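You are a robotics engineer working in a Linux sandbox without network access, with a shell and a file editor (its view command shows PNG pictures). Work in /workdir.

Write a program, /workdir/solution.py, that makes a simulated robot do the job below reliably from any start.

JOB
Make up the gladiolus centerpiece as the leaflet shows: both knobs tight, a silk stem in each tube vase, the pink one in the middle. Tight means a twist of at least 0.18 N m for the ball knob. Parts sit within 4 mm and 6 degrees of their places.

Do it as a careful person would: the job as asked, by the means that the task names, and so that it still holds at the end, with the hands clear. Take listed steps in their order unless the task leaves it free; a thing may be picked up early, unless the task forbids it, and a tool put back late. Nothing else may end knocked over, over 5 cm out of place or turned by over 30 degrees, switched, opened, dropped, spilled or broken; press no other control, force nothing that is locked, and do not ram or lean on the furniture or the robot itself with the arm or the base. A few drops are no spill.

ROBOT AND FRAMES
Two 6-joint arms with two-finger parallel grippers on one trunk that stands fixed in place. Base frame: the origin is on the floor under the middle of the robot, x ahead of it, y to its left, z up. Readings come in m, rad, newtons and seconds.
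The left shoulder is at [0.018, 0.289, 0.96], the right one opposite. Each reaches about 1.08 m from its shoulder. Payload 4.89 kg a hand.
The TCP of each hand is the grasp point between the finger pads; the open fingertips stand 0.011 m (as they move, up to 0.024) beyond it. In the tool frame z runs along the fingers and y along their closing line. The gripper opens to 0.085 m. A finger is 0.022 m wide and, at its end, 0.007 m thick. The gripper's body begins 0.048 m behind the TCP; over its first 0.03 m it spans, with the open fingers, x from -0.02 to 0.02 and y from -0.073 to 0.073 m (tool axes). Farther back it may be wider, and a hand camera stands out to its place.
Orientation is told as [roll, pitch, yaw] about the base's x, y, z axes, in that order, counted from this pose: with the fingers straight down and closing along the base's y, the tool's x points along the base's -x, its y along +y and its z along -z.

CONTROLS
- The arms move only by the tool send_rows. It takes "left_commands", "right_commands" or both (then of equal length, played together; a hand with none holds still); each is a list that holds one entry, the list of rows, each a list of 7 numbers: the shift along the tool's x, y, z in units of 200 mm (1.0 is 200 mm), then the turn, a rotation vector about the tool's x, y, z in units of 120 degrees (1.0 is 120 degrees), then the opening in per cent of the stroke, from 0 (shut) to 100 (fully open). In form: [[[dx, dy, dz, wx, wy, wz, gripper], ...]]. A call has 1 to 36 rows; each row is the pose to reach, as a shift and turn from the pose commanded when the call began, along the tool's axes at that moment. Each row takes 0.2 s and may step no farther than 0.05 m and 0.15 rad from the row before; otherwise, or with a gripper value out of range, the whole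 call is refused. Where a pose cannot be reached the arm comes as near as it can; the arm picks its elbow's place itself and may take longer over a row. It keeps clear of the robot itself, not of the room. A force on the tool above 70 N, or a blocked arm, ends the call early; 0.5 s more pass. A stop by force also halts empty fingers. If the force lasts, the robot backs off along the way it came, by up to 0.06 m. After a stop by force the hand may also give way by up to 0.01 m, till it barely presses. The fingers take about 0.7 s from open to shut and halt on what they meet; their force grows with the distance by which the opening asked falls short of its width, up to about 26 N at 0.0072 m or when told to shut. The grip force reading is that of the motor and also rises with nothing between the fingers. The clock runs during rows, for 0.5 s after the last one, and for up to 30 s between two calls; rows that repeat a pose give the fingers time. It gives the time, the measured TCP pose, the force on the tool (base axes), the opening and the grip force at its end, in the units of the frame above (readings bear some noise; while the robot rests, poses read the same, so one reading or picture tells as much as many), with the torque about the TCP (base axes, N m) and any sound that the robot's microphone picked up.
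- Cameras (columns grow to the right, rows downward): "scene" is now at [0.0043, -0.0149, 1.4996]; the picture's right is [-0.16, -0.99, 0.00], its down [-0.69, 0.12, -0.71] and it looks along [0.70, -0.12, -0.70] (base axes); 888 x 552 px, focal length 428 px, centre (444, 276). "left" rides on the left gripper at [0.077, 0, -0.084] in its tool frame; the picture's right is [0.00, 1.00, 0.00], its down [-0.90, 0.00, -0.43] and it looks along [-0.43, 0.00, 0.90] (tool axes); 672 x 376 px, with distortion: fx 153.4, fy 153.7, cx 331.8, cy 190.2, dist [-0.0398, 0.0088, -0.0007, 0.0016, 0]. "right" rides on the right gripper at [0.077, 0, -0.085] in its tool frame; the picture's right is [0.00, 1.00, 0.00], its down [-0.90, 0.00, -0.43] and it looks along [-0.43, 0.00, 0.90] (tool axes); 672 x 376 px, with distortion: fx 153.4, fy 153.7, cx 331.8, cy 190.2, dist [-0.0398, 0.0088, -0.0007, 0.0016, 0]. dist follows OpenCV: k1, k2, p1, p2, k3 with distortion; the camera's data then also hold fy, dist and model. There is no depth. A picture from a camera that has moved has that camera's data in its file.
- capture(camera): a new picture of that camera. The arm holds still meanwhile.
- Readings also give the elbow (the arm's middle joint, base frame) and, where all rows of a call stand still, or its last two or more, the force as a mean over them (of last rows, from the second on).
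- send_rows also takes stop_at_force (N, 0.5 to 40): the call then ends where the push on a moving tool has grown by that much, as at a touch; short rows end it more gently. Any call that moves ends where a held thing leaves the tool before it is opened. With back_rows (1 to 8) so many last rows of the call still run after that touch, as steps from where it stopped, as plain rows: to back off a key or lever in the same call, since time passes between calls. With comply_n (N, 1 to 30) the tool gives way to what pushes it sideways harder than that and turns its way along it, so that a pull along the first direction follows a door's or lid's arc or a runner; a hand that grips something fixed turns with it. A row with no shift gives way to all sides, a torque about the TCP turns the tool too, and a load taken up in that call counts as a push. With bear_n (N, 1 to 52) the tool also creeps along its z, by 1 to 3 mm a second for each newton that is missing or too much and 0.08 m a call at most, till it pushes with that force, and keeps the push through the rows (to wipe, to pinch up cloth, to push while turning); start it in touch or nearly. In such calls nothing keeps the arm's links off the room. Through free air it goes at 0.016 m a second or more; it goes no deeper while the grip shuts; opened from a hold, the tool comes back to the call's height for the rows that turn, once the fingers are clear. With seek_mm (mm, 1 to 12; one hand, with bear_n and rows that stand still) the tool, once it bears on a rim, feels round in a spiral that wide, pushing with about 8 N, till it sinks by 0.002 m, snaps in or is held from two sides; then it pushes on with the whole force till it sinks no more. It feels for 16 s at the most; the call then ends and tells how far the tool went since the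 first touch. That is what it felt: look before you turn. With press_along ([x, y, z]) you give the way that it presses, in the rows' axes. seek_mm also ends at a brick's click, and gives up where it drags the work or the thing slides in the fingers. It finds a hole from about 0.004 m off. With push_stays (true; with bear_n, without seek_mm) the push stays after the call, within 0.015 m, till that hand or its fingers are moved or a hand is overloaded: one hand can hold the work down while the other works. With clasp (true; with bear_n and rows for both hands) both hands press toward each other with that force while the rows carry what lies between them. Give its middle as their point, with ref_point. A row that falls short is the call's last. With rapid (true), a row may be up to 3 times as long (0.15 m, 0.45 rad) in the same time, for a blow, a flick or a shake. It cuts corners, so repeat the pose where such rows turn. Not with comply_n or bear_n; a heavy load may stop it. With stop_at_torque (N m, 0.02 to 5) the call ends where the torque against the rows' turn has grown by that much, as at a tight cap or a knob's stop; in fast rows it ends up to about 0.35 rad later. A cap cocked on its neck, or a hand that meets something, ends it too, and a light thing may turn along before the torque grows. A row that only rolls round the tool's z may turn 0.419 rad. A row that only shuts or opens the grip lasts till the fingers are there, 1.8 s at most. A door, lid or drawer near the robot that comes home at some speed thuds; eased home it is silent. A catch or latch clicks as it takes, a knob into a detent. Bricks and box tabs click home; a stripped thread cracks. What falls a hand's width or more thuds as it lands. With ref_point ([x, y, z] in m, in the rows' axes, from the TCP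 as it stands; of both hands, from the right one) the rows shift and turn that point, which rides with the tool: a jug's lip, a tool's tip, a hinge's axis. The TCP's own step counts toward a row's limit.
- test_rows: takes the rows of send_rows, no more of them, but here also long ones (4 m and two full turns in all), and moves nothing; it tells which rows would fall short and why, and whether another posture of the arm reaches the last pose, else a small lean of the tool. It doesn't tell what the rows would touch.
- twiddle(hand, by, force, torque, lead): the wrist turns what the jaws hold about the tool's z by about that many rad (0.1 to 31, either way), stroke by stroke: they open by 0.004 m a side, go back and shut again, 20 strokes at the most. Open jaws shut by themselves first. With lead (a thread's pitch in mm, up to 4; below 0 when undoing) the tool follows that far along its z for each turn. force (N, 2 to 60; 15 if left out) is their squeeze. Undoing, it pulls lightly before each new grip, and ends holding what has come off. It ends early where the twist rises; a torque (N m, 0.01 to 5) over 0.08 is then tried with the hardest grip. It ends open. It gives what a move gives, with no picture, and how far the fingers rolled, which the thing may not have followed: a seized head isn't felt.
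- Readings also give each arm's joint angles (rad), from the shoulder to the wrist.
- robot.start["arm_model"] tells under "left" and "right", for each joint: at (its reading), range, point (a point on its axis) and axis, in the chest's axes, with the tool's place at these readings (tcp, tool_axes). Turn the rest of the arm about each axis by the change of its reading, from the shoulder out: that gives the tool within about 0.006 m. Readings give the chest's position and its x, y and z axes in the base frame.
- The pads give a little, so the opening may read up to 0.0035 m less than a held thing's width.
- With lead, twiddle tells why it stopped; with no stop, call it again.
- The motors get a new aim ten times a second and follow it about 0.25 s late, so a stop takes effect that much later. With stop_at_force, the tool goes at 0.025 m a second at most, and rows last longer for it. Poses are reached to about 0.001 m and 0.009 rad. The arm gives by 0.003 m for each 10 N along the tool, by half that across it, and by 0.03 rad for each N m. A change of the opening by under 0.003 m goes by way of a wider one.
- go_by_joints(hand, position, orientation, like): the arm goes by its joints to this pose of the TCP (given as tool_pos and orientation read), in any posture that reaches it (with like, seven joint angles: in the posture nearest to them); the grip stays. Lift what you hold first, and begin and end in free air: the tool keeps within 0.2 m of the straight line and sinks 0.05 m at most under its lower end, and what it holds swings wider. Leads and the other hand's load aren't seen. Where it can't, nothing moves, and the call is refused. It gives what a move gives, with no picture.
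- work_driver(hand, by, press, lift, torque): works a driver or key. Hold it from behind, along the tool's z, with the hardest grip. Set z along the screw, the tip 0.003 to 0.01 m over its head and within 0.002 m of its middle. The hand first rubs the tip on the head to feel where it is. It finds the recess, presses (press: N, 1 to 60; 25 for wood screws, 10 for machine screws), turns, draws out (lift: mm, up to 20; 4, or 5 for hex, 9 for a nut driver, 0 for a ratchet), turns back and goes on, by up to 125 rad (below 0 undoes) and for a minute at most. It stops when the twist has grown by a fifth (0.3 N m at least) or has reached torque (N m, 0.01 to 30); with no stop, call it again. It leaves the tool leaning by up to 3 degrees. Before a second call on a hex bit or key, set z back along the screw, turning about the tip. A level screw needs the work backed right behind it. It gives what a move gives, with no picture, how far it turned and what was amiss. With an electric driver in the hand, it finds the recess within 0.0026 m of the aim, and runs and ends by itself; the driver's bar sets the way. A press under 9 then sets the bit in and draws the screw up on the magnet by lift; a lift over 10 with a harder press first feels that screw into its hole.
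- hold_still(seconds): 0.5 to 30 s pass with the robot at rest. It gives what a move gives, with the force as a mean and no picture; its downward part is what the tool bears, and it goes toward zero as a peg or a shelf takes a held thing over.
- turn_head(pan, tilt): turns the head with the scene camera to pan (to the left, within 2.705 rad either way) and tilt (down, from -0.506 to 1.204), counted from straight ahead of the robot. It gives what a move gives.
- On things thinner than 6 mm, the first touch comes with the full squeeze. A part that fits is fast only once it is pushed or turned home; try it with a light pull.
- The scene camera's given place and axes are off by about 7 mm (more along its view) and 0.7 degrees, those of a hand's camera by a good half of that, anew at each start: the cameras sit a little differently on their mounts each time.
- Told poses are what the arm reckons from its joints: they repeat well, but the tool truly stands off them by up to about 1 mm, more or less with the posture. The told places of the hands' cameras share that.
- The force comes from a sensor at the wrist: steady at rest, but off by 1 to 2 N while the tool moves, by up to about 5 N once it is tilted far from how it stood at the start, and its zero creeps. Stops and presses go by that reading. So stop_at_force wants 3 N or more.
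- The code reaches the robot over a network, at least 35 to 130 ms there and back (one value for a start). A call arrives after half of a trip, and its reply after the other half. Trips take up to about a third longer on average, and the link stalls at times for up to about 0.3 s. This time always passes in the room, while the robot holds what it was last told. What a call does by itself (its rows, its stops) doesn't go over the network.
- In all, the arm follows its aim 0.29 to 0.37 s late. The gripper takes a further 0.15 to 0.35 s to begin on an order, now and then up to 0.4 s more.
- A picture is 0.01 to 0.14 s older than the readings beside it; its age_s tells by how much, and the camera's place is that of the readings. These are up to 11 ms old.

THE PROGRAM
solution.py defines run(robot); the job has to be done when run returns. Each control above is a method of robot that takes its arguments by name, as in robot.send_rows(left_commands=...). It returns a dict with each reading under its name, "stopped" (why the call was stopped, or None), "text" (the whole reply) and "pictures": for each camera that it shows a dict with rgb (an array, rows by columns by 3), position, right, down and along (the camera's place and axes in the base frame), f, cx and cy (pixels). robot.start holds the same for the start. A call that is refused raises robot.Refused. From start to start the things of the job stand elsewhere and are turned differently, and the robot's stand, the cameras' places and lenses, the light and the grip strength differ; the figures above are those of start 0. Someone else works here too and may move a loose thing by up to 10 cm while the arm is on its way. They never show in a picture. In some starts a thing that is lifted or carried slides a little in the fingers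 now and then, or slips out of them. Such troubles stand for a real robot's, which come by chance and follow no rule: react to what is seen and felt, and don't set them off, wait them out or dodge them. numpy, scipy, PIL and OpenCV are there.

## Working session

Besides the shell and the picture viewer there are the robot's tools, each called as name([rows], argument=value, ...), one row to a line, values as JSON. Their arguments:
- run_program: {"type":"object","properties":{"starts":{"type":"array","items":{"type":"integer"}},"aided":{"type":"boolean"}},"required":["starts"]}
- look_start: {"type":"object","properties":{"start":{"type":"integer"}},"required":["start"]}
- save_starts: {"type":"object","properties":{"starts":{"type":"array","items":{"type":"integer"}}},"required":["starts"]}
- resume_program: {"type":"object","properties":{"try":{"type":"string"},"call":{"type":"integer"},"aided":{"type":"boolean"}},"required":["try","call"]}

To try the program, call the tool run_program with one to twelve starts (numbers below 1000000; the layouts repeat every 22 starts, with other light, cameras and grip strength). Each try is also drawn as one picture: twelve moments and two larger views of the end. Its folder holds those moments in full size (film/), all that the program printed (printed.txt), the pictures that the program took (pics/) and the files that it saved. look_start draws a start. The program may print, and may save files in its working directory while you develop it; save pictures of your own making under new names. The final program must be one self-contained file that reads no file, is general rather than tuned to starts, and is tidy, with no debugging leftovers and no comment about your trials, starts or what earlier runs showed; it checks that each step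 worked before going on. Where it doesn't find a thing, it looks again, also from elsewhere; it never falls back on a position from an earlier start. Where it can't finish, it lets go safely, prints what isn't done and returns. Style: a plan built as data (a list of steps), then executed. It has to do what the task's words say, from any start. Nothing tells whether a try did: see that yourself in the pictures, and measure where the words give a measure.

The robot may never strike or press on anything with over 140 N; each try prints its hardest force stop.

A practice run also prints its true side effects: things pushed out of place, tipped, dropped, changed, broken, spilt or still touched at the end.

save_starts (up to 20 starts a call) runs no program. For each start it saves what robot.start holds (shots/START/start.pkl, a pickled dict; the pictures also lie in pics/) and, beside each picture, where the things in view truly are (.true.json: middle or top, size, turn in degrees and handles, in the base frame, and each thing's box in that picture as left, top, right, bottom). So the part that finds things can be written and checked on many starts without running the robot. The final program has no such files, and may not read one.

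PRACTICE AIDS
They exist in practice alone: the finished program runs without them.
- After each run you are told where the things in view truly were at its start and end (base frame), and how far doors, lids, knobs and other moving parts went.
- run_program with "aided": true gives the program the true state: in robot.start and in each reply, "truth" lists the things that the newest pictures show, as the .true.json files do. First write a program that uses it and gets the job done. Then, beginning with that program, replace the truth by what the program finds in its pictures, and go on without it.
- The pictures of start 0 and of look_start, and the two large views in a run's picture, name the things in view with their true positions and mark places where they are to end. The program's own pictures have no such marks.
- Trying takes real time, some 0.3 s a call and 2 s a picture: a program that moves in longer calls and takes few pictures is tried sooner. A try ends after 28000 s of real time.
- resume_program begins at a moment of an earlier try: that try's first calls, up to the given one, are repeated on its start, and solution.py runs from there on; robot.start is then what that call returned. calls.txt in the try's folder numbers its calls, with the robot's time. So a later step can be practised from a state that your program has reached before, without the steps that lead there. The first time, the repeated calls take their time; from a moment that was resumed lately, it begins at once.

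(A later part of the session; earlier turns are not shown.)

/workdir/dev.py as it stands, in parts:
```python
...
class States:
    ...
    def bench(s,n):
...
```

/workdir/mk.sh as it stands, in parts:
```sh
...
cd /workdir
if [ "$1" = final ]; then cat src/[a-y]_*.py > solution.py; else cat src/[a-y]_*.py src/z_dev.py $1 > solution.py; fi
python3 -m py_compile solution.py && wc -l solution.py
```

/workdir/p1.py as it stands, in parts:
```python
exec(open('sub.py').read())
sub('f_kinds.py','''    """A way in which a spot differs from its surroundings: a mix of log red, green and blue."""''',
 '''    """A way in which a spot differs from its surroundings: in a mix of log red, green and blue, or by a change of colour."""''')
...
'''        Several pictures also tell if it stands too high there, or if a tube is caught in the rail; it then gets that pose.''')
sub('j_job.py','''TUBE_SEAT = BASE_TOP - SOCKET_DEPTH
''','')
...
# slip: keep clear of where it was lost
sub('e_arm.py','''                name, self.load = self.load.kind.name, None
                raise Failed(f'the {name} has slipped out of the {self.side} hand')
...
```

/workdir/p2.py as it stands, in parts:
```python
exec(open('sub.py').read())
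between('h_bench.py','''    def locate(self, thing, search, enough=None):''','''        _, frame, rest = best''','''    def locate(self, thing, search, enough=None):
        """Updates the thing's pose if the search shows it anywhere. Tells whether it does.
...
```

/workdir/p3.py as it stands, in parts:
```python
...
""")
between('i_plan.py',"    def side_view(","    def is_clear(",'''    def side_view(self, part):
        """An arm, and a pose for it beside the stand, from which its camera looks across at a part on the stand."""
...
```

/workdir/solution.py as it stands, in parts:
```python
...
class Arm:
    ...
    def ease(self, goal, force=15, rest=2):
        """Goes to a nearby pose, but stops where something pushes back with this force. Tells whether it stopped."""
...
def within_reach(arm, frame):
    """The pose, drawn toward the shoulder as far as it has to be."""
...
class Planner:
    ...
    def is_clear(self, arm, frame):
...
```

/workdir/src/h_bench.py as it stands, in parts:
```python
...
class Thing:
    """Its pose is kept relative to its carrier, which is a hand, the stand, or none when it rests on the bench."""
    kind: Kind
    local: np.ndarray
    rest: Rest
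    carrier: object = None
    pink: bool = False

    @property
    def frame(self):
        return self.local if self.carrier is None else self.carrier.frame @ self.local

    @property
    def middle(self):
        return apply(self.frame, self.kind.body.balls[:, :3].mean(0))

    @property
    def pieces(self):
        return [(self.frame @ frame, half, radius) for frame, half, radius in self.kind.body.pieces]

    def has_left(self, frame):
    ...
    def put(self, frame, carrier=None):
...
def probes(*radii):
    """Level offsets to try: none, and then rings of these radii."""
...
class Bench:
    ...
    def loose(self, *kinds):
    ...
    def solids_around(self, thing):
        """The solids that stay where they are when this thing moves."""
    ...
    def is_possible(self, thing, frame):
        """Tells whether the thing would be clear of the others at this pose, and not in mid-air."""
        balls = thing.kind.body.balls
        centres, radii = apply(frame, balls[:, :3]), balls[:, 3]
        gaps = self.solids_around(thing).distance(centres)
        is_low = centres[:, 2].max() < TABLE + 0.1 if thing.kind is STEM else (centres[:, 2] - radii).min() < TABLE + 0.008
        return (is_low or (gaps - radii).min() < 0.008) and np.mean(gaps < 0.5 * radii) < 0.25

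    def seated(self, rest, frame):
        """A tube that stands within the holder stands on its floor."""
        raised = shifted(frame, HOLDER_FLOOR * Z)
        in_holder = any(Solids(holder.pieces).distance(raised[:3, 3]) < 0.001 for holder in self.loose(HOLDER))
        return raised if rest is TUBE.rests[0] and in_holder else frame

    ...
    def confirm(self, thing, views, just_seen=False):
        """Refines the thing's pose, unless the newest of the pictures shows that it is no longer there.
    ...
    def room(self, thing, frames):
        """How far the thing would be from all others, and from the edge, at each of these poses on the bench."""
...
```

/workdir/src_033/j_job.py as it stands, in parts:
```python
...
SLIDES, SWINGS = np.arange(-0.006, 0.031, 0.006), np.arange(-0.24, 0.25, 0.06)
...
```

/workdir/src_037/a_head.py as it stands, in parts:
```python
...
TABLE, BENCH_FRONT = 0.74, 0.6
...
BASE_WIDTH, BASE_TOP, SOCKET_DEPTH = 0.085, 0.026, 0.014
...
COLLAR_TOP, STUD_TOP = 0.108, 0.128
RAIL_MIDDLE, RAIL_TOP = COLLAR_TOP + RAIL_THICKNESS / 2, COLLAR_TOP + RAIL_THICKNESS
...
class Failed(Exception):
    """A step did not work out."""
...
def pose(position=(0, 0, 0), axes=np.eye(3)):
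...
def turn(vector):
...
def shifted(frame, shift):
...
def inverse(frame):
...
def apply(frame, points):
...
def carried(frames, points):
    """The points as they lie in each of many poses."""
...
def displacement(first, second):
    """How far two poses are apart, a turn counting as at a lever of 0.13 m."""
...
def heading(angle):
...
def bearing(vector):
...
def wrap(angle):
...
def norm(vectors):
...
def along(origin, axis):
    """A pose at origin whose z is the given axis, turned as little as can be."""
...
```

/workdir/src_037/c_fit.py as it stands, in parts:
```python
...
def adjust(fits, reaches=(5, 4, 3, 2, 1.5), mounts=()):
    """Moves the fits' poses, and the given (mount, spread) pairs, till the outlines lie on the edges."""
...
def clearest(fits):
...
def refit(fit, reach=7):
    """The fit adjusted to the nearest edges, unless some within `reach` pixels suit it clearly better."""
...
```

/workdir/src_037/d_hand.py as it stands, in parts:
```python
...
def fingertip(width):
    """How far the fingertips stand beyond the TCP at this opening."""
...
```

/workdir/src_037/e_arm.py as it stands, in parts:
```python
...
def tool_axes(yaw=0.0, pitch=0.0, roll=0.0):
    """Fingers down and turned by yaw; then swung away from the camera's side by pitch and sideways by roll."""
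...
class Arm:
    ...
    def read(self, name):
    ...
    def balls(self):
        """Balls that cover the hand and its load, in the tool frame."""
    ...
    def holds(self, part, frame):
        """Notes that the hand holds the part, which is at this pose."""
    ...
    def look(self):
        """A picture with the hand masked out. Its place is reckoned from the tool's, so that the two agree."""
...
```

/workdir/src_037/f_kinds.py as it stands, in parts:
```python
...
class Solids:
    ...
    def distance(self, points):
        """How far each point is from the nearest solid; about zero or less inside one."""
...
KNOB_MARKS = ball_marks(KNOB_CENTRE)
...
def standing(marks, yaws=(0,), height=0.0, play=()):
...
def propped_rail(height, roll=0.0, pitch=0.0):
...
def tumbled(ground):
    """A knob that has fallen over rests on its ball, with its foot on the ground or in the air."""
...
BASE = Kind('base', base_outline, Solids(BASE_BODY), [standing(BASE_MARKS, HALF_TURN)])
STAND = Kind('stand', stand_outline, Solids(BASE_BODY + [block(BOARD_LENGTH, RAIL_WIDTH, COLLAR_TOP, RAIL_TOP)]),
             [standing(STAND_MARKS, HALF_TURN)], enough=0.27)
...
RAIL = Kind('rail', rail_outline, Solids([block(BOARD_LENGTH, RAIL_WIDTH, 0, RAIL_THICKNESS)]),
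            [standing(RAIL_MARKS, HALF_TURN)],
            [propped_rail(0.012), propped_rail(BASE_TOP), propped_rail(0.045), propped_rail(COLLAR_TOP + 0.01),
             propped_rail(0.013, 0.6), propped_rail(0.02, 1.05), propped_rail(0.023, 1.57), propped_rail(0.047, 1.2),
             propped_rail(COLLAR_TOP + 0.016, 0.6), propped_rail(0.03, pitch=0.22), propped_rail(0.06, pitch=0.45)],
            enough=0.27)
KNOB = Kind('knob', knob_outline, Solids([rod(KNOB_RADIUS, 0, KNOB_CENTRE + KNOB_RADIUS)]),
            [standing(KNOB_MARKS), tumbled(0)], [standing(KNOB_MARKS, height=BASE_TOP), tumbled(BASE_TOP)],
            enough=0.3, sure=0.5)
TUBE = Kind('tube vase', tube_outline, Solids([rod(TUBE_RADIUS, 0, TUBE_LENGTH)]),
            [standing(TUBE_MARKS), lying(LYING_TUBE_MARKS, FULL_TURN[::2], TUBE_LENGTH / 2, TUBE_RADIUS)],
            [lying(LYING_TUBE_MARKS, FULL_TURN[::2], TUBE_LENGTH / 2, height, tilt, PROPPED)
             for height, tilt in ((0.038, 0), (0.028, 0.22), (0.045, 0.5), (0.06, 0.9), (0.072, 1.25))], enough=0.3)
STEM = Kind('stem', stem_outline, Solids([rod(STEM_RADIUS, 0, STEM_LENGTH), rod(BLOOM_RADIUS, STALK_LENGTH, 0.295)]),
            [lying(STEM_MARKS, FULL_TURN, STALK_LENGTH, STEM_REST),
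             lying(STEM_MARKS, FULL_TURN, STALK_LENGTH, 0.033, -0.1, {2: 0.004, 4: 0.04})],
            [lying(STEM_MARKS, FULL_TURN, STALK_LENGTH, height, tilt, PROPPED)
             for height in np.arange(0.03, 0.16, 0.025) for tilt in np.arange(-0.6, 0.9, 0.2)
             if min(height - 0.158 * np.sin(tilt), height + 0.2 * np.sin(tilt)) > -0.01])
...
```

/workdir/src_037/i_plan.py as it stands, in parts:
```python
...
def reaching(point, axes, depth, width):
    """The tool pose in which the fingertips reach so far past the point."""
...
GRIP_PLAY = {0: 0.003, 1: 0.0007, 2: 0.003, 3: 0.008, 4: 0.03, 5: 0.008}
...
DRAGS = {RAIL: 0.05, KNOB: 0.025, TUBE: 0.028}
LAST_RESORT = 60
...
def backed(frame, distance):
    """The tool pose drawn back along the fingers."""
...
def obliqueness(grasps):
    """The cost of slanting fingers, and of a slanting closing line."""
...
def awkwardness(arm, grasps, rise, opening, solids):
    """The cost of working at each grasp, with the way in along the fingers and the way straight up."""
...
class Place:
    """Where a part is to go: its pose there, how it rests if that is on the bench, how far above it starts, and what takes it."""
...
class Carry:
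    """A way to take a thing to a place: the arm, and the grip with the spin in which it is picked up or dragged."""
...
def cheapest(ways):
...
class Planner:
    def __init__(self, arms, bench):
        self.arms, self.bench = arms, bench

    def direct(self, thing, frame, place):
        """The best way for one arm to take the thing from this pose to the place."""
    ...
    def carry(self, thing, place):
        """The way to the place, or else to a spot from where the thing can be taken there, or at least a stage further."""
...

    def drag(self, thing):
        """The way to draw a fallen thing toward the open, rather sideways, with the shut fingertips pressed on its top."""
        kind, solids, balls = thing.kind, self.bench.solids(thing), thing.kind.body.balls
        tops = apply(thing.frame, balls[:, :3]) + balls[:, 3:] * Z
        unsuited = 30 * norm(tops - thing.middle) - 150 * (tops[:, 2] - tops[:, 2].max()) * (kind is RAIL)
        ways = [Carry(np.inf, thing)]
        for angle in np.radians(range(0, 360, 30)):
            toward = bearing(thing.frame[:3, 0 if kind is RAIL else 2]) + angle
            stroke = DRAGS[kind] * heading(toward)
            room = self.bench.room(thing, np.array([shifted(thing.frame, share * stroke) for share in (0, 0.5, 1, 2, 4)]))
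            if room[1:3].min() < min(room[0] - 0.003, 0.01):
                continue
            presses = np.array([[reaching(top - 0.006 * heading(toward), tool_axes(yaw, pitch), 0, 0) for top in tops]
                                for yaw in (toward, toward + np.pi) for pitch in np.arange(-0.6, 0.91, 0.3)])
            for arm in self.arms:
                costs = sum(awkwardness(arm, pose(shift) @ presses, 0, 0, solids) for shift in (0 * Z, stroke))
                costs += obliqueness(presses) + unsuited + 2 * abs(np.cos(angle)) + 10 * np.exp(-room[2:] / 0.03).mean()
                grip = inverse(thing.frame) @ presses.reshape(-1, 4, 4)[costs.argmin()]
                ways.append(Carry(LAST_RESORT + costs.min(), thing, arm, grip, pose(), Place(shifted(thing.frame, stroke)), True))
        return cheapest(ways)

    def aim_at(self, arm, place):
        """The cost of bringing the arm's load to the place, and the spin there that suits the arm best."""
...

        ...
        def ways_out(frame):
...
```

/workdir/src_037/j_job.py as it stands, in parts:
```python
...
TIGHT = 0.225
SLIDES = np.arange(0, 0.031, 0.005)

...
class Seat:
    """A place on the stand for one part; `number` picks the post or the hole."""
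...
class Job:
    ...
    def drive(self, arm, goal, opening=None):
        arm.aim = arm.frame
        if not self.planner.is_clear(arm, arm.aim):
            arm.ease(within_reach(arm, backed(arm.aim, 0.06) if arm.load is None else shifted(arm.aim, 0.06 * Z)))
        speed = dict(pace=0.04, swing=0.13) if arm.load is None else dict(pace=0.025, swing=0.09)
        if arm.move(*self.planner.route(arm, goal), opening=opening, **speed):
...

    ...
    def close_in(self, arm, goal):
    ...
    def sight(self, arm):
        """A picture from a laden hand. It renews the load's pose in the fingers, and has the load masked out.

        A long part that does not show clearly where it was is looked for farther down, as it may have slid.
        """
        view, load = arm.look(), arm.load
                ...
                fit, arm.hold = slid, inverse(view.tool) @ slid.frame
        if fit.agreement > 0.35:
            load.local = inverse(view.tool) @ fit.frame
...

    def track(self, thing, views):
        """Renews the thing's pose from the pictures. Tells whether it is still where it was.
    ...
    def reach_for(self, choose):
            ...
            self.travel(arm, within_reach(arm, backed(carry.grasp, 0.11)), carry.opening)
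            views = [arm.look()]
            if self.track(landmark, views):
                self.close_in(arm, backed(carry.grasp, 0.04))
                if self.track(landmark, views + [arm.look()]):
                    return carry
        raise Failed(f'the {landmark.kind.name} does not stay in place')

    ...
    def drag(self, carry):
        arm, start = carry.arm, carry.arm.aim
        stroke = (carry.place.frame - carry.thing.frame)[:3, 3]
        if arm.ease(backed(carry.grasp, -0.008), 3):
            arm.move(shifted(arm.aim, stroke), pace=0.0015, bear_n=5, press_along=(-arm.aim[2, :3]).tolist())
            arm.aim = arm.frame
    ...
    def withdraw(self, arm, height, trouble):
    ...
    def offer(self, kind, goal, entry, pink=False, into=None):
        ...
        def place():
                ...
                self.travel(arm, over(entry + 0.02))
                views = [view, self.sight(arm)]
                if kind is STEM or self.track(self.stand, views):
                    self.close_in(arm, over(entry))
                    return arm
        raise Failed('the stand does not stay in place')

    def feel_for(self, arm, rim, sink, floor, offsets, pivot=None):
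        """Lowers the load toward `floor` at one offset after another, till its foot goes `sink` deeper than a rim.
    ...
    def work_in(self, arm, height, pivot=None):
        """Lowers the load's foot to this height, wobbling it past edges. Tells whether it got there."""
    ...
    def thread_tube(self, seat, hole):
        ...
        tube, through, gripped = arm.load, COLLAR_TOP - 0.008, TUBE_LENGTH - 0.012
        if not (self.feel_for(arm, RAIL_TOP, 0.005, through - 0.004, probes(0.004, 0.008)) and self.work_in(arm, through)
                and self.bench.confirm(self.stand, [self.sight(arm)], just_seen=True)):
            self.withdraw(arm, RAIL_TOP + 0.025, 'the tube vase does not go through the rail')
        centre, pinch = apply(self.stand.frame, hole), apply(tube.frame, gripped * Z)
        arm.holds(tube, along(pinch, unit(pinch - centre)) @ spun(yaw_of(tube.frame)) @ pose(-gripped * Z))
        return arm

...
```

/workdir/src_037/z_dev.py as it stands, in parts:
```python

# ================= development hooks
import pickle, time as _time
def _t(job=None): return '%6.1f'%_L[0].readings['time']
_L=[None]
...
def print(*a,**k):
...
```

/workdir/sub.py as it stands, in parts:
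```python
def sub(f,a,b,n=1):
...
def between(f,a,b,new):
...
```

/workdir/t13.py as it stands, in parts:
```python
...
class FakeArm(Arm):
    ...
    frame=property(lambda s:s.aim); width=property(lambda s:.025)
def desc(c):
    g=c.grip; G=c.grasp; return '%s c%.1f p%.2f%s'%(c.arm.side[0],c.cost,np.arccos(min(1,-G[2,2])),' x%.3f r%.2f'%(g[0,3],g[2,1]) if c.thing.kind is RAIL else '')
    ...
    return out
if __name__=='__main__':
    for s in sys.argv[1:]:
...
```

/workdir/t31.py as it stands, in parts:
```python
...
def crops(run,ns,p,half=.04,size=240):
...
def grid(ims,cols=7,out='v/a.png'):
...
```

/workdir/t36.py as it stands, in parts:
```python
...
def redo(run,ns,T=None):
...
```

View /workdir/v/a.png

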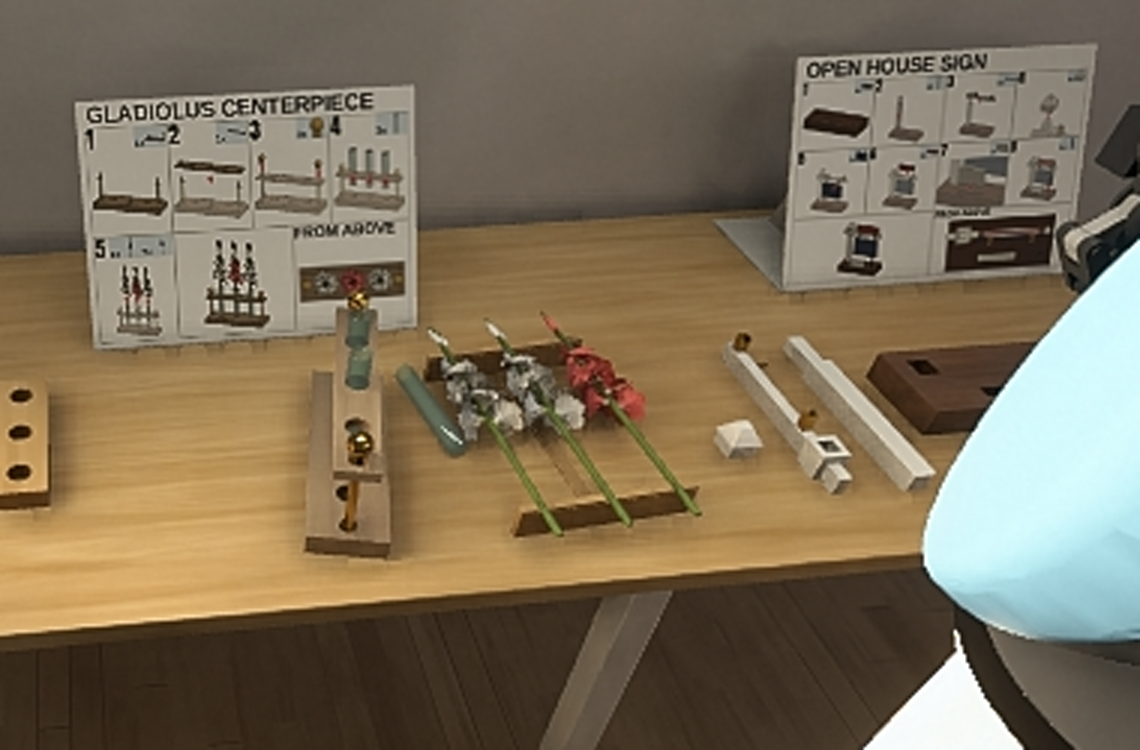

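```bash
cd /workdir && cat > t98.py <<'E'
exec(open('t36.py').read().rsplit('if __name__',1)[0])
exec(open('t13.py').read().split("def desc")[0].split('\n',1)[1])
S,V,B=redo('037_start119',range(158,167)); P=Planner([FakeArm('right'),FakeArm('left')],B)
t=B.loose(TUBE)[0]; print(np.round(t.frame[:3,3],3)); 
for angle in np.radians(range(0,360,30)):
    toward=bearing(t.frame[:3,2])+angle; stroke=DRAGS[TUBE]*heading(toward)
    F=np.array([shifted(t.frame,s*stroke) for s in (0,.5,1,2,4)]); balls=t.kind.body.balls; C=carried(F,balls[:,:3])
    print(round(np.degrees(wrap(toward))),np.round(B.room(t,F),3),np.round((B.solids_around(t).distance(C)-balls[:,3]).min(-1),3))
d=P.drag(t); print(d.cost)
pickle.dump((S.bare,[(t.kind.name,t.frame,[*t.kind.rests,*t.kind.perches].index(t.rest),t.pink,t.carrier is not None) for t in B.things]),open('v/drop119.pkl','wb'))
solids=B.solids(t); balls=t.kind.body.balls; tops=apply(t.frame,balls[:,:3])+balls[:,3:]*Z
for angle in np.radians(range(0,360,30)):
    toward=bearing(t.frame[:3,2])+angle; stroke=DRAGS[TUBE]*heading(toward)
    presses=np.array([[reaching(top-0.006*heading(toward),tool_axes(yaw,pitch),0,0) for top in tops] for yaw in (toward,toward+np.pi) for pitch in np.arange(-.6,.91,.3)])
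    print(round(np.degrees(wrap(toward))),[[np.round(awkwardness(a,pose(s)@presses,0,0,solids).min(),1) for s in (0*Z,stroke)] for a in P.arms])
E
python3 t98.py 2>&1 | cut -c1-170 | tail -30
```

```text
start119 stand 0.36 ok ok ok ok |tube 0.90 |tube 0.52r1[b-170 t0.0] |stem 0.82P 0.82 0.75 |knob 12s
[ 0.933 -0.368  0.752]
-170 [-0.001 -0.002 -0.002 -0.002 -0.002] [-0.001 -0.002 -0.002 -0.002 -0.002]
-140 [-0.001 -0.008 -0.012 -0.012 -0.012] [-0.001 -0.008 -0.012 -0.012 -0.012]
-110 [-0.001 -0.011 -0.012 -0.012 -0.012] [-0.001 -0.011 -0.012 -0.012 -0.012]
-80 [-0.001 -0.012 -0.012 -0.012 -0.012] [-0.001 -0.012 -0.012 -0.012 -0.012]
-50 [-0.001 -0.01  -0.012 -0.012 -0.012] [-0.001 -0.01  -0.012 -0.012 -0.012]
-20 [-0.001 -0.006 -0.01  -0.012 -0.012] [-0.001 -0.006 -0.01  -0.012 -0.012]
10 [-0.001 -0.     0.001  0.003 -0.002] [-0.001 -0.     0.001  0.003 -0.002]
40 [-0.001  0.006  0.008 -0.006 -0.012] [-0.001  0.006  0.008 -0.006 -0.012]
70 [-0.001  0.01   0.    -0.012 -0.012] [-0.001  0.01   0.    -0.012 -0.012]
100 [-0.001  0.008 -0.006 -0.012 -0.012] [-0.001  0.008 -0.006 -0.012 -0.012]
130 [-0.001  0.009  0.002 -0.012 -0.012] [-0.001  0.009  0.002 -0.012 -0.012]
160 [-0.001  0.004  0.011  0.012  0.004] [-0.001  0.004  0.011  0.012  0.004]
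inf
-170 [[np.float64(inf), np.float64(inf)], [np.float64(inf), np.float64(inf)]]
-140 [[np.float64(2.9), np.float64(inf)], [np.float64(inf), np.float64(inf)]]
-110 [[np.float64(2.0), np.float64(inf)], [np.float64(inf), np.float64(inf)]]
-80 [[np.float64(2.3), np.float64(inf)], [np.float64(inf), np.float64(inf)]]
-50 [[np.float64(2.2), np.float64(inf)], [np.float64(inf), np.float64(inf)]]
-20 [[np.float64(inf), np.float64(2.9)], [np.float64(inf), np.float64(inf)]]
10 [[np.float64(inf), np.float64(inf)], [np.float64(inf), np.float64(inf)]]
40 [[np.float64(inf), np.float64(1.6)], [np.float64(inf), np.float64(inf)]]
70 [[np.float64(inf), np.float64(1.1)], [np.float64(inf), np.float64(inf)]]
100 [[np.float64(inf), np.float64(0.7)], [np.float64(inf), np.float64(inf)]]
130 [[np.float64(inf), np.float64(1.1)], [np.float64(inf), np.float64(inf)]]
160 [[np.float64(3.3), np.float64(2.5)], [np.float64(inf), np.float64(inf)]]
```

```bash
cd /workdir && python3 - <<'E'
exec(open('sub.py').read())
sub('i_plan.py',"for yaw in (toward, toward + np.pi) for pitch in np.arange(-0.6, 0.91, 0.3)])","for yaw in toward + np.radians(range(0, 360, 45)) for pitch in np.arange(-0.6, 0.91, 0.3)])")
sub('f_kinds.py',"""propped_rail(COLLAR_TOP + 0.016, 0.6), propped_rail(0.03, pitch=0.22), propped_rail(0.06, pitch=0.45)],""",
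"""propped_rail(COLLAR_TOP + 0.016, 0.6), propped_rail(0.03, pitch=0.22), propped_rail(0.06, pitch=0.45),
             propped_rail(0.08, pitch=0.4)],""")
sub('f_kinds.py',"""[standing(KNOB_MARKS), tumbled(0)], [standing(KNOB_MARKS, height=BASE_TOP), tumbled(BASE_TOP)],""",
"""[standing(KNOB_MARKS), tumbled(0)],
            [rest for ground in (BASE_TOP, RAIL_TOP) for rest in (standing(KNOB_MARKS, height=ground), tumbled(ground))],""")
between('j_job.py',"        A long part that does not show clearly where it was","        if fit.agreement > 0.35:",'''        A long part that does not show clearly where it was may have slid down, or even swung round the pads.
        """
        view, load = arm.look(), arm.load
        pads = backed(view.tool, 0.012 - fingertip(arm.width))
        fit = refit(self.bench.fit(load, [view], view.tool @ arm.hold, GRIP_PLAY, pads), 9)
        for swings, lead in (((0,), 0.14), (SWINGS, 0.26)):
            if load.kind is not KNOB and fit.agreement + lead < 1 and fit.looked_for > 40:
                tools = [pads @ pose(axes=turn(Y * swing)) @ inverse(pads) @ view.tool for swing in swings]
                moved = clearest(adjust([replace(fit, frame=tool @ arm.first_hold @ pose(-slide * Z))])
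                                 for tool in tools for slide in SLIDES)
                if moved.agreement > max(0.36, fit.agreement) + lead:
                    fit, arm.hold = moved, inverse(view.tool) @ moved.frame
''')
sub('j_job.py',"SLIDES = np.arange(0, 0.031, 0.005)","SLIDES, SWINGS = np.arange(0, 0.031, 0.005), np.linspace(-0.5, 0.5, 11)")
E
cat > t99.py <<'E'
exec(open('t36.py').read().rsplit('if __name__',1)[0])
exec(open('t13.py').read().split("def desc")[0].split('\n',1)[1])
import time
S,V,B=redo('037_start119',range(158,167)); P=Planner([FakeArm('right'),FakeArm('left')],B)
t=B.loose(TUBE)[0]
for k in range(4):
    t0=time.time(); c=P.carry(t,Place(B.loose(STAND)[0].frame@Seat(TUBE,-1).local,rise=.133)); d=P.drag(t); print('carry',c.cost,'drag',d.cost,d.place and np.round(d.place.frame[:3,3]-t.frame[:3,3],3),time.time()-t0)
    if c.cost<60 or d.place is None: break
    t.put(d.place.frame)
for run in ('037_start114','037_start122'):
    S=States(run); sc=[i+1 for i,e in enumerate(S.S) if e['cam']=='scene']
    for n in sc[(1 if '114' in run else 2):][:5]:
        S,V,B=redo(run,range(n-8,n+1))
        for t in B.loose(RAIL if '114' in run else KNOB): print('    ',np.round(t.frame[:3,3],3),np.round(t.frame[:3,0],2))
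E
python3 t99.py 2>&1 | cut -c1-170 | tail -40
```

```text
start119 stand 0.36 ok ok ok ok |tube 0.90 |tube 0.52r1[b-170 t0.0] |stem 0.82P 0.82 0.75 |knob 12s
carry inf drag 78.61503898557444 [-0.026  0.01   0.   ] 0.8403663635253906
carry inf drag 72.82023128305838 [0.028 0.005 0.   ] 0.7382032871246338
carry inf drag 72.50694658722455 [-0.028 -0.005  0.   ] 0.6369626522064209
carry inf drag 72.82023128305838 [0.028 0.005 0.   ] 0.7080624103546143
start114 base 0.42 |rail 0.38r12 |tube 0.83 |tube 0.78 0.67 0.72 |stem 0.89 0.89 0.84P |knob 0.74 0.65 24s
     [ 0.782 -0.044  0.818] [-0.91 -0.16 -0.38]
start114 base 0.46 |rail 0.68r12 |tube 0.79 |tube 0.82 0.69 0.62 |stem 0.85 0.73 0.78P |knob 0.63 0.64 25s
     [ 0.782 -0.044  0.818] [-0.91 -0.16 -0.38]
start114 base 0.40 |rail 0.64r12 |tube 0.82 |tube 0.76 0.66 0.55 |stem 0.84 0.77 0.81P |knob 0.73 0.65 26s
     [ 0.782 -0.043  0.818] [-0.91 -0.16 -0.38]
start114 base 0.45 |rail 0.67r12 |tube 0.79 |tube 0.70 0.67 0.60 |stem 0.91 0.90 0.85P |knob 0.65 0.58 27s
     [ 0.782 -0.044  0.818] [-0.91 -0.16 -0.38]
start114 base 0.45 |rail 0.66r12 |tube 0.79 |tube 0.79 0.58 0.63 |stem 0.73 0.75 0.70P |knob 0.69 0.59 34s
     [ 0.782 -0.044  0.818] [-0.91 -0.16 -0.38]
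start122 stand 0.46 |tube 0.70 |tube 0.76 0.61 0.65 |stem 0.91 0.88 0.82P |knob 0.68 0.43r4 29s
     [0.727 0.068 0.74 ] [1. 0. 0.]
     [ 0.794 -0.028  0.86 ] [1. 0. 0.]
start122 stand 0.38 |tube 0.76 |tube 0.65 0.69 0.62 |stem 0.87 0.84P 0.78 |knob 0.55 0.50r4 38s
     [0.727 0.068 0.74 ] [1. 0. 0.]
     [ 0.795 -0.028  0.86 ] [1. 0. 0.]
start122 stand 0.58 |tube 0.74 |tube 0.76 0.70 0.73 |stem 0.84 0.83 0.82P |knob 0.62 0.54r4 33s
     [0.675 0.011 0.74 ] [1. 0. 0.]
     [ 0.795 -0.028  0.86 ] [1. 0. 0.]
start122 stand 0.42 |tube 0.76 |tube 0.68 0.75 0.65 |stem 0.88 0.87 0.83P |knob 0.57 0.53r4 44s
     [0.675 0.011 0.74 ] [1. 0. 0.]
     [ 0.794 -0.028  0.86 ] [1. 0. 0.]
start122 stand 0.50 |tube 0.75 |tube 0.79 0.75 0.65 |stem 0.83 0.81P 0.81 |knob 0.64 0.53r4 36s
     [0.675 0.011 0.74 ] [1. 0. 0.]
     [ 0.794 -0.029  0.86 ] [1. 0. 0.]
```

```bash
cd /workdir && python3 - <<'E'
exec(open('sub.py').read())
between('i_plan.py',"    def drag(self, thing):","    def aim_at(",'''    def ways_out(self, thing, frame, bearings):
        """For each bearing: the cost of dragging the thing from this pose that way, stroke by stroke, till it has room."""
        strokes = np.arange(0, 8, 0.5)
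        shifts = DRAGS[thing.kind] * strokes[:, None] * heading(bearings)[:, None]
        room = self.bench.room(thing, np.array([[shifted(frame, shift) for shift in line] for line in shifts]))
        is_open = np.minimum.accumulate(room, 1) > min(room[0, 0] - 0.003, 0.01)
        return np.where(is_open, 3 * strokes + 40 * np.exp(-room / 0.03), np.inf)

    def drag(self, thing):
        """The way to draw a fallen thing toward the open, rather sideways, with the shut fingertips pressed on its top."""
        kind, solids, balls = thing.kind, self.bench.solids(thing), thing.kind.body.balls
        tops = apply(thing.frame, balls[:, :3]) + balls[:, 3:] * Z
        unsuited = 30 * norm(tops - thing.middle) - 150 * (tops[:, 2] - tops[:, 2].max()) * (kind is RAIL)
        angles = np.radians(range(0, 360, 30))
        bearings = bearing(thing.frame[:3, 0 if kind is RAIL else 2]) + angles
        ways = [Carry(np.inf, thing)]
        for angle, toward, after_one in zip(angles, bearings, self.ways_out(thing, thing.frame, bearings)[:, 2]):
            if np.isinf(after_one):
                continue
            stroke = DRAGS[kind] * heading(toward)
            goal = shifted(thing.frame, stroke)
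            at_least = LAST_RESORT + self.ways_out(thing, goal, bearings).min() + 2 * abs(np.cos(angle))
            presses = np.array([[reaching(top - 0.006 * heading(toward), tool_axes(yaw, pitch), 0, 0) for top in tops]
                                for yaw in toward + np.radians(range(0, 360, 45)) for pitch in np.arange(-0.6, 0.91, 0.3)])
            for arm in self.arms:
                costs = obliqueness(presses) + unsuited
                costs += sum(awkwardness(arm, pose(shift) @ presses, 0, 0, solids) for shift in (0 * Z, stroke))
                grip = inverse(thing.frame) @ presses.reshape(-1, 4, 4)[costs.argmin()]
                ways.append(Carry(at_least + 0.5 * costs.min(), thing, arm, grip, pose(), Place(goal), True))
        return cheapest(ways)

''')
sub('i_plan.py',"def ways_out(self, thing, frame, bearings)","def escapes(self, thing, frame, bearings)")
sub('i_plan.py',"self.ways_out(","self.escapes(",2)
sub('i_plan.py','''"""For each bearing: the cost of dragging the thing from this pose that way, stroke by stroke, till it has room."""''','''"""The cost of dragging the thing from this pose and leaving it there, for each bearing and each half stroke."""''')
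E
cat > t99.py <<'E'
exec(open('t36.py').read().rsplit('if __name__',1)[0])
exec(open('t13.py').read().split("def desc")[0].split('\n',1)[1])
import time
def last(run,k=-1):
    S=States(run); sc=[i+1 for i,e in enumerate(S.S) if e['cam']=='scene']; return range(sc[k]-8,sc[k]+1)
for run,k,kind,seat in (('037_start119',-1,TUBE,Seat(TUBE,-1).local),('037_start119',-7,TUBE,Seat(TUBE,-1).local),('037_start113',-1,KNOB,Seat(KNOB,-1).local),('037_start114',-1,RAIL,pose(COLLAR_TOP*Z)),('037_start122',-1,KNOB,Seat(KNOB,0).local)):
  S,V,B=redo(run,last(run,k)); P=Planner([FakeArm('right'),FakeArm('left')],B)
  t=B.loose(kind)[-1]; print(np.round(t.frame[:3,3],3))
  for k in range(7):
    t0=time.time(); c=P.carry(t,Place(B.loose(STAND,BASE)[0].frame@seat,rise=.133 if kind is TUBE else .04)); d=P.drag(t); print('  carry %.1f'%c.cost,'drag %.1f'%d.cost,d.place and np.round(d.place.frame[:3,3]-t.frame[:3,3],3),'%.1fs'%(time.time()-t0))
    if c.cost<60 or d.place is None: break
    t.put(d.place.frame)
E
python3 t99.py 2>&1 | cut -c1-170 | tail -40
```

```text
start119 stand 0.36 ok ok ok ok |tube 0.90 |tube 0.52r1[b-170 t0.0] |stem 0.82P 0.82 0.75 |knob 11s
[ 0.933 -0.368  0.752]
  carry inf drag 91.5 [-0.028 -0.005  0.   ] 0.9s
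  carry inf drag 87.5 [-0.005  0.028  0.   ] 1.0s
  carry 9.2 drag 84.7 [-0.028 -0.005  0.   ] 0.9s
start119 stand 0.39 ok ok |tube 0.90 |tube 0.66 0.76r1[b80 t-0.0] 0.45r1[b-171 t-0.0] |stem 0.78P 0.76 0.74 |knob 19s
[ 0.958 -0.376  0.752]
  carry inf drag 91.7 [-0.018  0.022  0.   ] 0.8s
  carry inf drag 91.5 [0.028 0.004 0.   ] 0.7s
  carry inf drag 91.1 [-0.028 -0.004  0.   ] 0.6s
  carry inf drag 91.5 [0.028 0.004 0.   ] 0.6s
  carry inf drag 91.1 [-0.028 -0.004  0.   ] 0.6s
  carry inf drag 91.5 [0.028 0.004 0.   ] 0.7s
  carry inf drag 91.1 [-0.028 -0.004  0.   ] 0.6s
start113 stand 0.47 ok |tube 0.71 |tube 0.72 0.69 0.72 |stem 0.87 0.85P 0.88 |knob 0.47r1[b76 t0.6] 21s
[ 0.91  -0.24   0.741]
  carry 8.4 drag 72.0 [0.024 0.007 0.   ] 0.5s
start114 base 0.40 |rail 0.67r12 |tube 0.82 |tube 0.73 0.64 0.55 |stem 0.81 0.85 0.76P |knob 0.74 0.70 25s
[ 0.782 -0.043  0.818]
  carry 0.4 drag 70.8 [-0.009  0.049  0.   ] 8.4s
start122 stand 0.38 |tube 0.79 |tube 0.71 0.62 0.66 |stem 0.87 0.84P 0.84 |knob 0.60 0.50r3[b6 t-0.4] 27s
[0.638 0.008 0.786]
  carry 10.9 drag 75.2 [ 0.003 -0.025  0.   ] 2.4s
```

```bash
cd /workdir && python3 - <<'E'
exec(open('/workdir/t31.py').read().split("if __name__")[0])
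S=States('037_start122'); n=[i+1 for i,e in enumerate(S.S) if e['cam']=='scene'][-1]
print(n,[(t[0],np.round(t[1][:3,3],3)) for t in S.S[n-1]['things'] if t[0] in('knob','stand')])
grid(crops('037_start122',range(n-7,n+1),(0.70,0.0,0.8),.16,380),cols=4)
E
```

```text
121 [('stand', array([ 0.763, -0.117,  0.74 ])), ('knob', array([0.675, 0.01 , 0.74 ]))]
```

View /workdir/v/a.png

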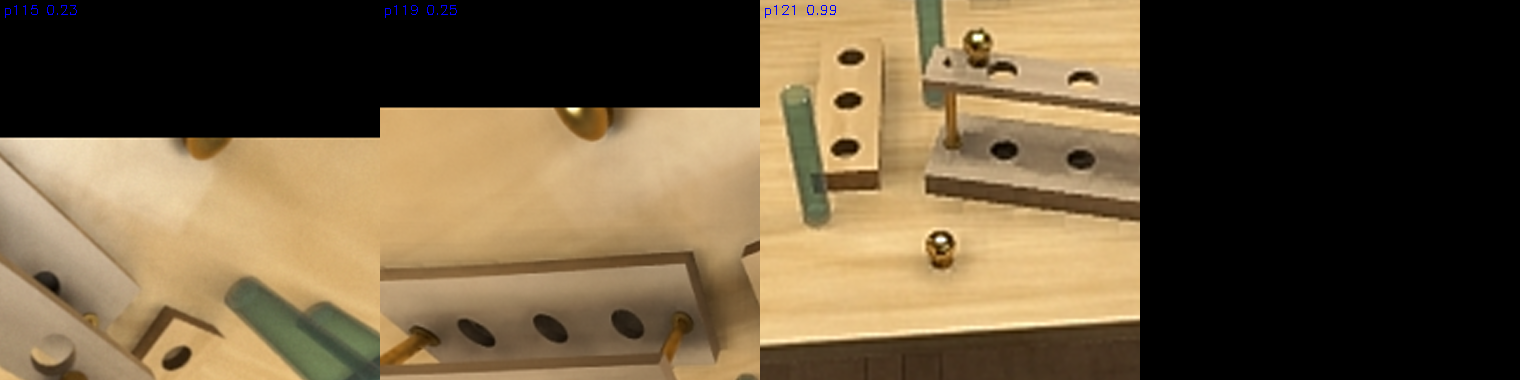

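```bash
cd /workdir && python3 - <<'E'
exec(open('sub.py').read())
between('h_bench.py',"        balls = thing.kind.body.balls\n        centres, radii = apply(frame","    def seated(",'''        balls, solids = thing.kind.body.balls, self.solids_around(thing)
        centres, radii = apply(frame, balls[:, :3]), balls[:, 3]
        bottoms = centres - radii[:, None] * Z
        is_low = centres[:, 2].max() < TABLE + 0.1 if thing.kind is STEM else bottoms[:, 2].min() < TABLE + 0.008
        return (is_low or solids.distance(bottoms).min() < 0.01) and np.mean(solids.distance(centres) < 0.5 * radii) < 0.25

''')
sub('i_plan.py',"        self.arms, self.bench = arms, bench\n","        self.arms, self.bench = arms, bench\n        self.dead_ends = []\n")
sub('i_plan.py',"""+ 2 * abs(np.cos(angle))
            presses""","""+ 2 * abs(np.cos(angle))
            at_least += 10 * sum(norm(thing.middle + stroke - spot) < 0.6 * DRAGS[kind] for spot in self.dead_ends)
            presses""")
sub('j_job.py',"""        stroke = (carry.place.frame - carry.thing.frame)[:3, 3]
""","""        stroke = (carry.place.frame - carry.thing.frame)[:3, 3]
        self.planner.dead_ends.append(carry.thing.middle)
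""")
# reach_for: no tracking of a knob that is only to be dragged
sub('j_job.py',"""            views = [arm.look()]
            if self.track(landmark, views):
                self.close_in(arm, backed(carry.grasp, 0.04))
                if self.track(landmark, views + [arm.look()]):
                    return carry
""","""            views, is_rough = [arm.look()], carry.is_drag and landmark.kind is KNOB
            if is_rough or self.track(landmark, views):
                self.close_in(arm, backed(carry.grasp, 0.04))
                if is_rough or self.track(landmark, views + [arm.look()]):
                    return carry
""")
sub('j_job.py',"""                views = [view, self.sight(arm)]
                if kind is STEM or self.track(self.stand, views):
""","""                held, views = arm.load.local, [view, self.sight(arm)]
                if displacement(held, arm.load.local) < 0.012 and (kind is STEM or self.track(self.stand, views)):
""")
sub('j_job.py',"raise Failed('the stand does not stay in place')","raise Failed(f'the stand or the {kind.name} does not stay in place')")
between('j_job.py',"        if not (self.feel_for(arm, RAIL_TOP, 0.005, through","        arm.holds(tube, along(",'''        if not (self.feel_for(arm, RAIL_TOP, 0.005, through - 0.004, probes(0.004, 0.008)) and self.work_in(arm, through)
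                and self.bench.confirm(self.stand, [self.sight(arm)], just_seen=True)
                and norm(apply(inverse(tube.frame) @ self.stand.frame, hole)[:2]) < 0.02):
            self.withdraw(arm, RAIL_TOP + 0.025, 'the tube vase does not go through the rail')
        centre, pinch = apply(self.stand.frame, hole), apply(tube.frame, gripped * Z)
''')
sub('e_arm.py',"""    @property
    def force(self):
        return np.array(self.read('force'))

""","")
sub('z_dev.py',"# ================= development hooks\n","# ================= development hooks\nArm.force=property(lambda s:np.array(s.read('force')))\n")
E
sed -i 's/    t.put(d.place.frame)/    P.dead_ends.append(t.middle); t.put(d.place.frame)/' t99.py; python3 t99.py 2>&1 | cut -c1-170 | tail -40 & (timeout 550 python3 t95.py 2>&1 | cut -c1-150 | tail -14); wait
```

```text
start119 stand 0.36 ok ok ok ok |tube 0.90 |tube 0.52r1[b-170 t0.0] |stem 0.82P 0.82 0.75 |knob 12s
[ 0.933 -0.368  0.752]
  carry inf drag 91.5 [-0.028 -0.005  0.   ] 0.8s
  carry inf drag 87.5 [-0.005  0.028  0.   ] 0.9s
  carry 9.2 drag 84.7 [-0.028 -0.005  0.   ] 0.9s
start119 stand 0.39 ok ok |tube 0.90 |tube 0.66 0.76r1[b80 t-0.0] 0.45r1[b-171 t-0.0] |stem 0.78P 0.76 0.74 |knob 19s
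[ 0.958 -0.376  0.752]
  carry inf drag 91.7 [-0.018  0.022  0.   ] 0.9s
  carry inf drag 91.5 [0.028 0.004 0.   ] 0.6s
  carry inf drag 93.1 [0.028 0.004 0.   ] 0.6s
  carry 9.3 drag 92.9 [0.028 0.004 0.   ] 2.1s
start113 stand 0.47 ok |tube 0.71 |tube 0.72 0.69 0.72 |stem 0.87 0.85P 0.88 |knob 0.47r1[b76 t0.6] 22s
[ 0.91  -0.24   0.741]
  carry 8.4 drag 72.0 [0.024 0.007 0.   ] 0.5s
start114 base 0.40 |rail 0.67r12 |tube 0.82 |tube 0.73 0.64 0.55 |stem 0.81 0.85 0.76P |knob 0.74 0.70 27s
[ 0.782 -0.043  0.818]
  carry 0.4 drag 70.8 [-0.009  0.049  0.   ] 8.9s
start122 stand 0.38 |tube 0.79 |tube 0.71 0.62 0.66 |stem 0.87 0.84P 0.84 |knob 0.60 0.64r3[b-177 t0.2] 23s
[0.67  0.01  0.775]
  carry 6.9 drag 75.8 [ 0.001 -0.025  0.   ] 3.1s
035_start67 26 base True True rail True [0.   0.48] 0.0 mm 1.00 19s
035_start67 35 base True True rail True [0.   0.49] 0.0 mm 1.00 18s
035_start67 44 base True True rail True [0.   0.48] 0.0 mm 1.00 20s
036_start101 15 base True True rail True [0.  0.6] 0.0 mm 1.00 8s
036_start103 15 base True True rail True [0.   0.79] 0.0 mm 1.00 4s
036_start109 14 base True True rail True [0.   0.49] 0.0 mm 1.00 21s
036_start109 23 base False True rail True [0.   0.58] 0.0 mm 1.00 16s
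036_start109 32 base False True rail True [0.   0.48] 0.0 mm 1.00 23s
036_start109 41 base True True rail True [0.  0.6] 0.0 mm 1.00 16s
036_start109 55 base True True rail True [0.   0.37] 0.0 mm 1.00 23s
036_start109 64 base True True rail True [0.   0.47] 0.0 mm 1.00 20s
```

```bash
cd /workdir && python3 - <<'E'
exec(open('sub.py').read())
between('h_bench.py',"        balls, solids = thing.kind.body.balls, self.solids_around(thing)\n","    def seated(",'''        balls = thing.kind.body.balls
        centres, radii = apply(frame, balls[:, :3]), balls[:, 3]
        bottoms = centres - radii[:, None] * Z
        is_low = centres[:, 2].max() < TABLE + 0.1 if thing.kind is STEM else bottoms[:, 2].min() < TABLE + 0.008
        is_borne = is_low or self.solids(thing, *self.loose(KNOB)).distance(bottoms).min() < 0.01
        return is_borne and np.mean(self.solids_around(thing).distance(centres) < 0.5 * radii) < 0.25

''')
E
sed -i "s/^for run,k,kind,seat in .*/for run,k,kind,seat in (('037_start122',-1,KNOB,Seat(KNOB,0).local),('037_start122',-2,KNOB,Seat(KNOB,0).local)):/" t99.py; python3 t99.py 2>&1 | cut -c1-170 | tail; grep -v "best \|in place\|lower to" runs/037_start118/log.txt | grep -B7 -A1 "no clear way" | cut -c1-170
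```

```text
start122 stand 0.38 |tube 0.79 |tube 0.71 0.62 0.66 |stem 0.87 0.84P 0.84 |knob 0.60 0.44r4 31s
[ 0.794 -0.029  0.86 ]
  carry 4.4 drag 75.2 [ 0.012 -0.022  0.   ] 0.2s
start122 stand 0.54 |tube 0.73 |tube 0.73 0.70 0.66 |stem 0.89 0.84 0.83P |knob 0.68 0.49r4 33s
[ 0.794 -0.029  0.86 ]
  carry 4.4 drag 75.2 [ 0.012 -0.022  0.   ] 0.2s
screw a knob onto the far post: the knob has slipped out of the right hand
 367.1  take knob left c8.3 p1.06 x-0.014 r-0.00 (0.8114 0.0071 0.7488 b148 t0.21) -> (0.6900 0.1600 0.7400 y0.0) cpu 94
 403.9   confirm p45 knob True a0.76 n46 d9.5 (0.8110 0.0071 0.7499 b146 t0.15)
 412.8   confirm p46 knob True a0.70 n40 d2.9 (0.8110 0.0076 0.7498 b148 t0.16)
 418.0   gripped w0.0248 28.7 [-1.5  0.4 -0.6] call 126
screw a knob onto the far post: the knob has slipped out of the left hand
 422.1   !! call 128 stopped in row 1 (left hand): the held thing left the tool; the commanded pose is now the measured one [0.7897, 0.021, 0.8076] [0.4492, -0.63, 1.1494
screw a knob onto the far post: the left hand has no clear way
 482.8  take knob right c10.4 p1.07 x-0.016 r0.00 (0.8549 -0.1170 0.7548 b164 t-0.10) -> (0.6900 0.1600 0.7400 y0.0) cpu 127
--
1771.5   confirm p144 stand True a0.86 n125 d0.3 (0.8213 -0.2496 0.7400 y159.7)
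1792.6   confirm p146 stand True a0.85 n153 d0.3 (0.8214 -0.2497 0.7400 y159.6)
1792.6 STEP stand a tube vase in the near hole call 563 cpu 199
1792.6  take tube vase right c8.0 p1.42 x-0.014 r0.00 (0.8773 -0.2104 0.7525 b76 t0.00) -> (0.6750 -0.0950 0.7400 y0.0) cpu 199
1799.3   confirm p147 tube vase True a0.66 n104 d1.4 (0.8783 -0.2102 0.7525 b77 t0.00)
1808.0   confirm p148 tube vase True a0.73 n127 d1.0 (0.8779 -0.2102 0.7525 b76 t0.00)
1813.2   gripped w0.0239 28.6 [0.7 0.6 0.9] call 572
stand a tube vase in the near hole: the right hand has no clear way
1816.5   in hand p149 a0.81 n113 [ 0.6 -0.5 -0.1] [ 2.  4. -0.] 
stand a tube vase in the near hole: the right hand cannot bring the tube vase to its seat
while emptying the hand: the right hand has no clear way
1827.4   in hand p150 a0.74 n113 [ 1.1 -0.5  3.1] [ 3.  5. -0.] 
```

```bash
cd /workdir && python3 - <<'E'
exec(open('sub.py').read())
sub('j_job.py',"""        if not self.planner.is_clear(arm, arm.aim):
            arm.ease(within_reach(arm, backed(arm.aim, 0.06) if arm.load is None else shifted(arm.aim, 0.06 * Z)))
""","""        for _ in range(2):
            if not self.planner.is_clear(arm, arm.aim):
                arm.ease(within_reach(arm, backed(arm.aim, 0.06) if arm.load is None else shifted(arm.aim, 0.06 * Z)))
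""")
E
./mk.sh final && python3 - <<'E'
import ast,re,collections
s=open('/workdir/solution.py').read(); T=ast.parse(s)
names=collections.Counter(re.findall(r'[A-Za-z_]\w*',s))
for n in ast.walk(T):
    if isinstance(n,(ast.FunctionDef,ast.ClassDef)) and names[n.name]<2: print('unused',n.name)
    if isinstance(n,ast.Name) and isinstance(n.ctx,ast.Store) and names[n.id]<2: print('unused var',n.id,n.lineno)
L=s.split('\n'); print(collections.Counter(len(l)//5*5 for l in L if len(l)>115))
for i,l in enumerate(L,1):
    if len(l)>120: print(i,len(l),l.strip()[:60])
E
```

```text
2072 solution.py
unused wrap
unused run
unused var STUD_RADIUS 18
Counter({115: 32, 120: 31, 125: 7, 130: 2})
268 126 sides = [edges(sheet_points(s / 2, np.linspace(0.05, 0.9, 20
297 127 pixels, ahead, out = view.project(apply(frame, [points, poin
379 124 change = -np.linalg.solve(weighted @ slopes + np.diag(spread
639 124 spans = [np.linspace(radius - h, h - radius, 1 + int(np.ceil
651 125 """A way in which a spot differs from its surroundings: in a
678 121 rims, hollows = (np.vstack([ring(x, RAIL_THICKNESS, radius, 
715 121 The part may have any of the `poses` in that frame and shows
760 123 poses = [spun(yaw) @ sloping(KNOB_CENTRE, tilt) for tilt in 
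795 121 [rest for ground in (BASE_TOP, RAIL_TOP) for rest in (standi
936 121 colours = np.vstack([view.sample(pixels)[view.shows(pixels)]
946 123 """Evidence that the top end of a tube at this pose is the o
978 123 left, middle, right = (np.log(view.sample(view.project(lines
1030 124 fit = clearest(adjust([self.fit(thing, search.views, self.se
1082 122 """Tells whether the pictures show the part at its seat on t
1084 123 Several pictures also tell if it stands too high there, or i
1186 121 TUBE: round_handling(TUBE_LENGTH - 0.012, [(pitch, 0.018) fo
1256 130 """Where a part is to go: its pose there, how it rests if th
1348 123 """The way to the place, or else to a spot from where the th
1369 123 """The way to draw a fallen thing toward the open, rather si
1384 123 for yaw in toward + np.radians(range(0, 360, 45)) for pitch 
1405 127 return (2 * dread(arm.posture(frames)[0], 0.012) + 4 * dread
1422 132 rated = handling.costs[:, None] + [awkwardness(arm, grasps, 
1425 121 return Carry(rated.min(), stand, self.arms[arm], handling.gr
1429 126 """A pose near hover from which the hand's camera looks down
1585 121 """Finds the three boards and, from them, how each hand's ca
1684 125 """Goes to just short of the grasp that `choose` plans, look
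1848 126 rows = [sway(radius * heading(phase + 2.5 * (i // 2)), pivot
1905 121 if not (self.feel_for(arm, RAIL_TOP, 0.005, through - 0.004,
1946 121 """Presses the stand down by the knob, so that it stays put,
2005 122 if not (self.bench.confirm(self.stand, [scene]) or self.benc
```

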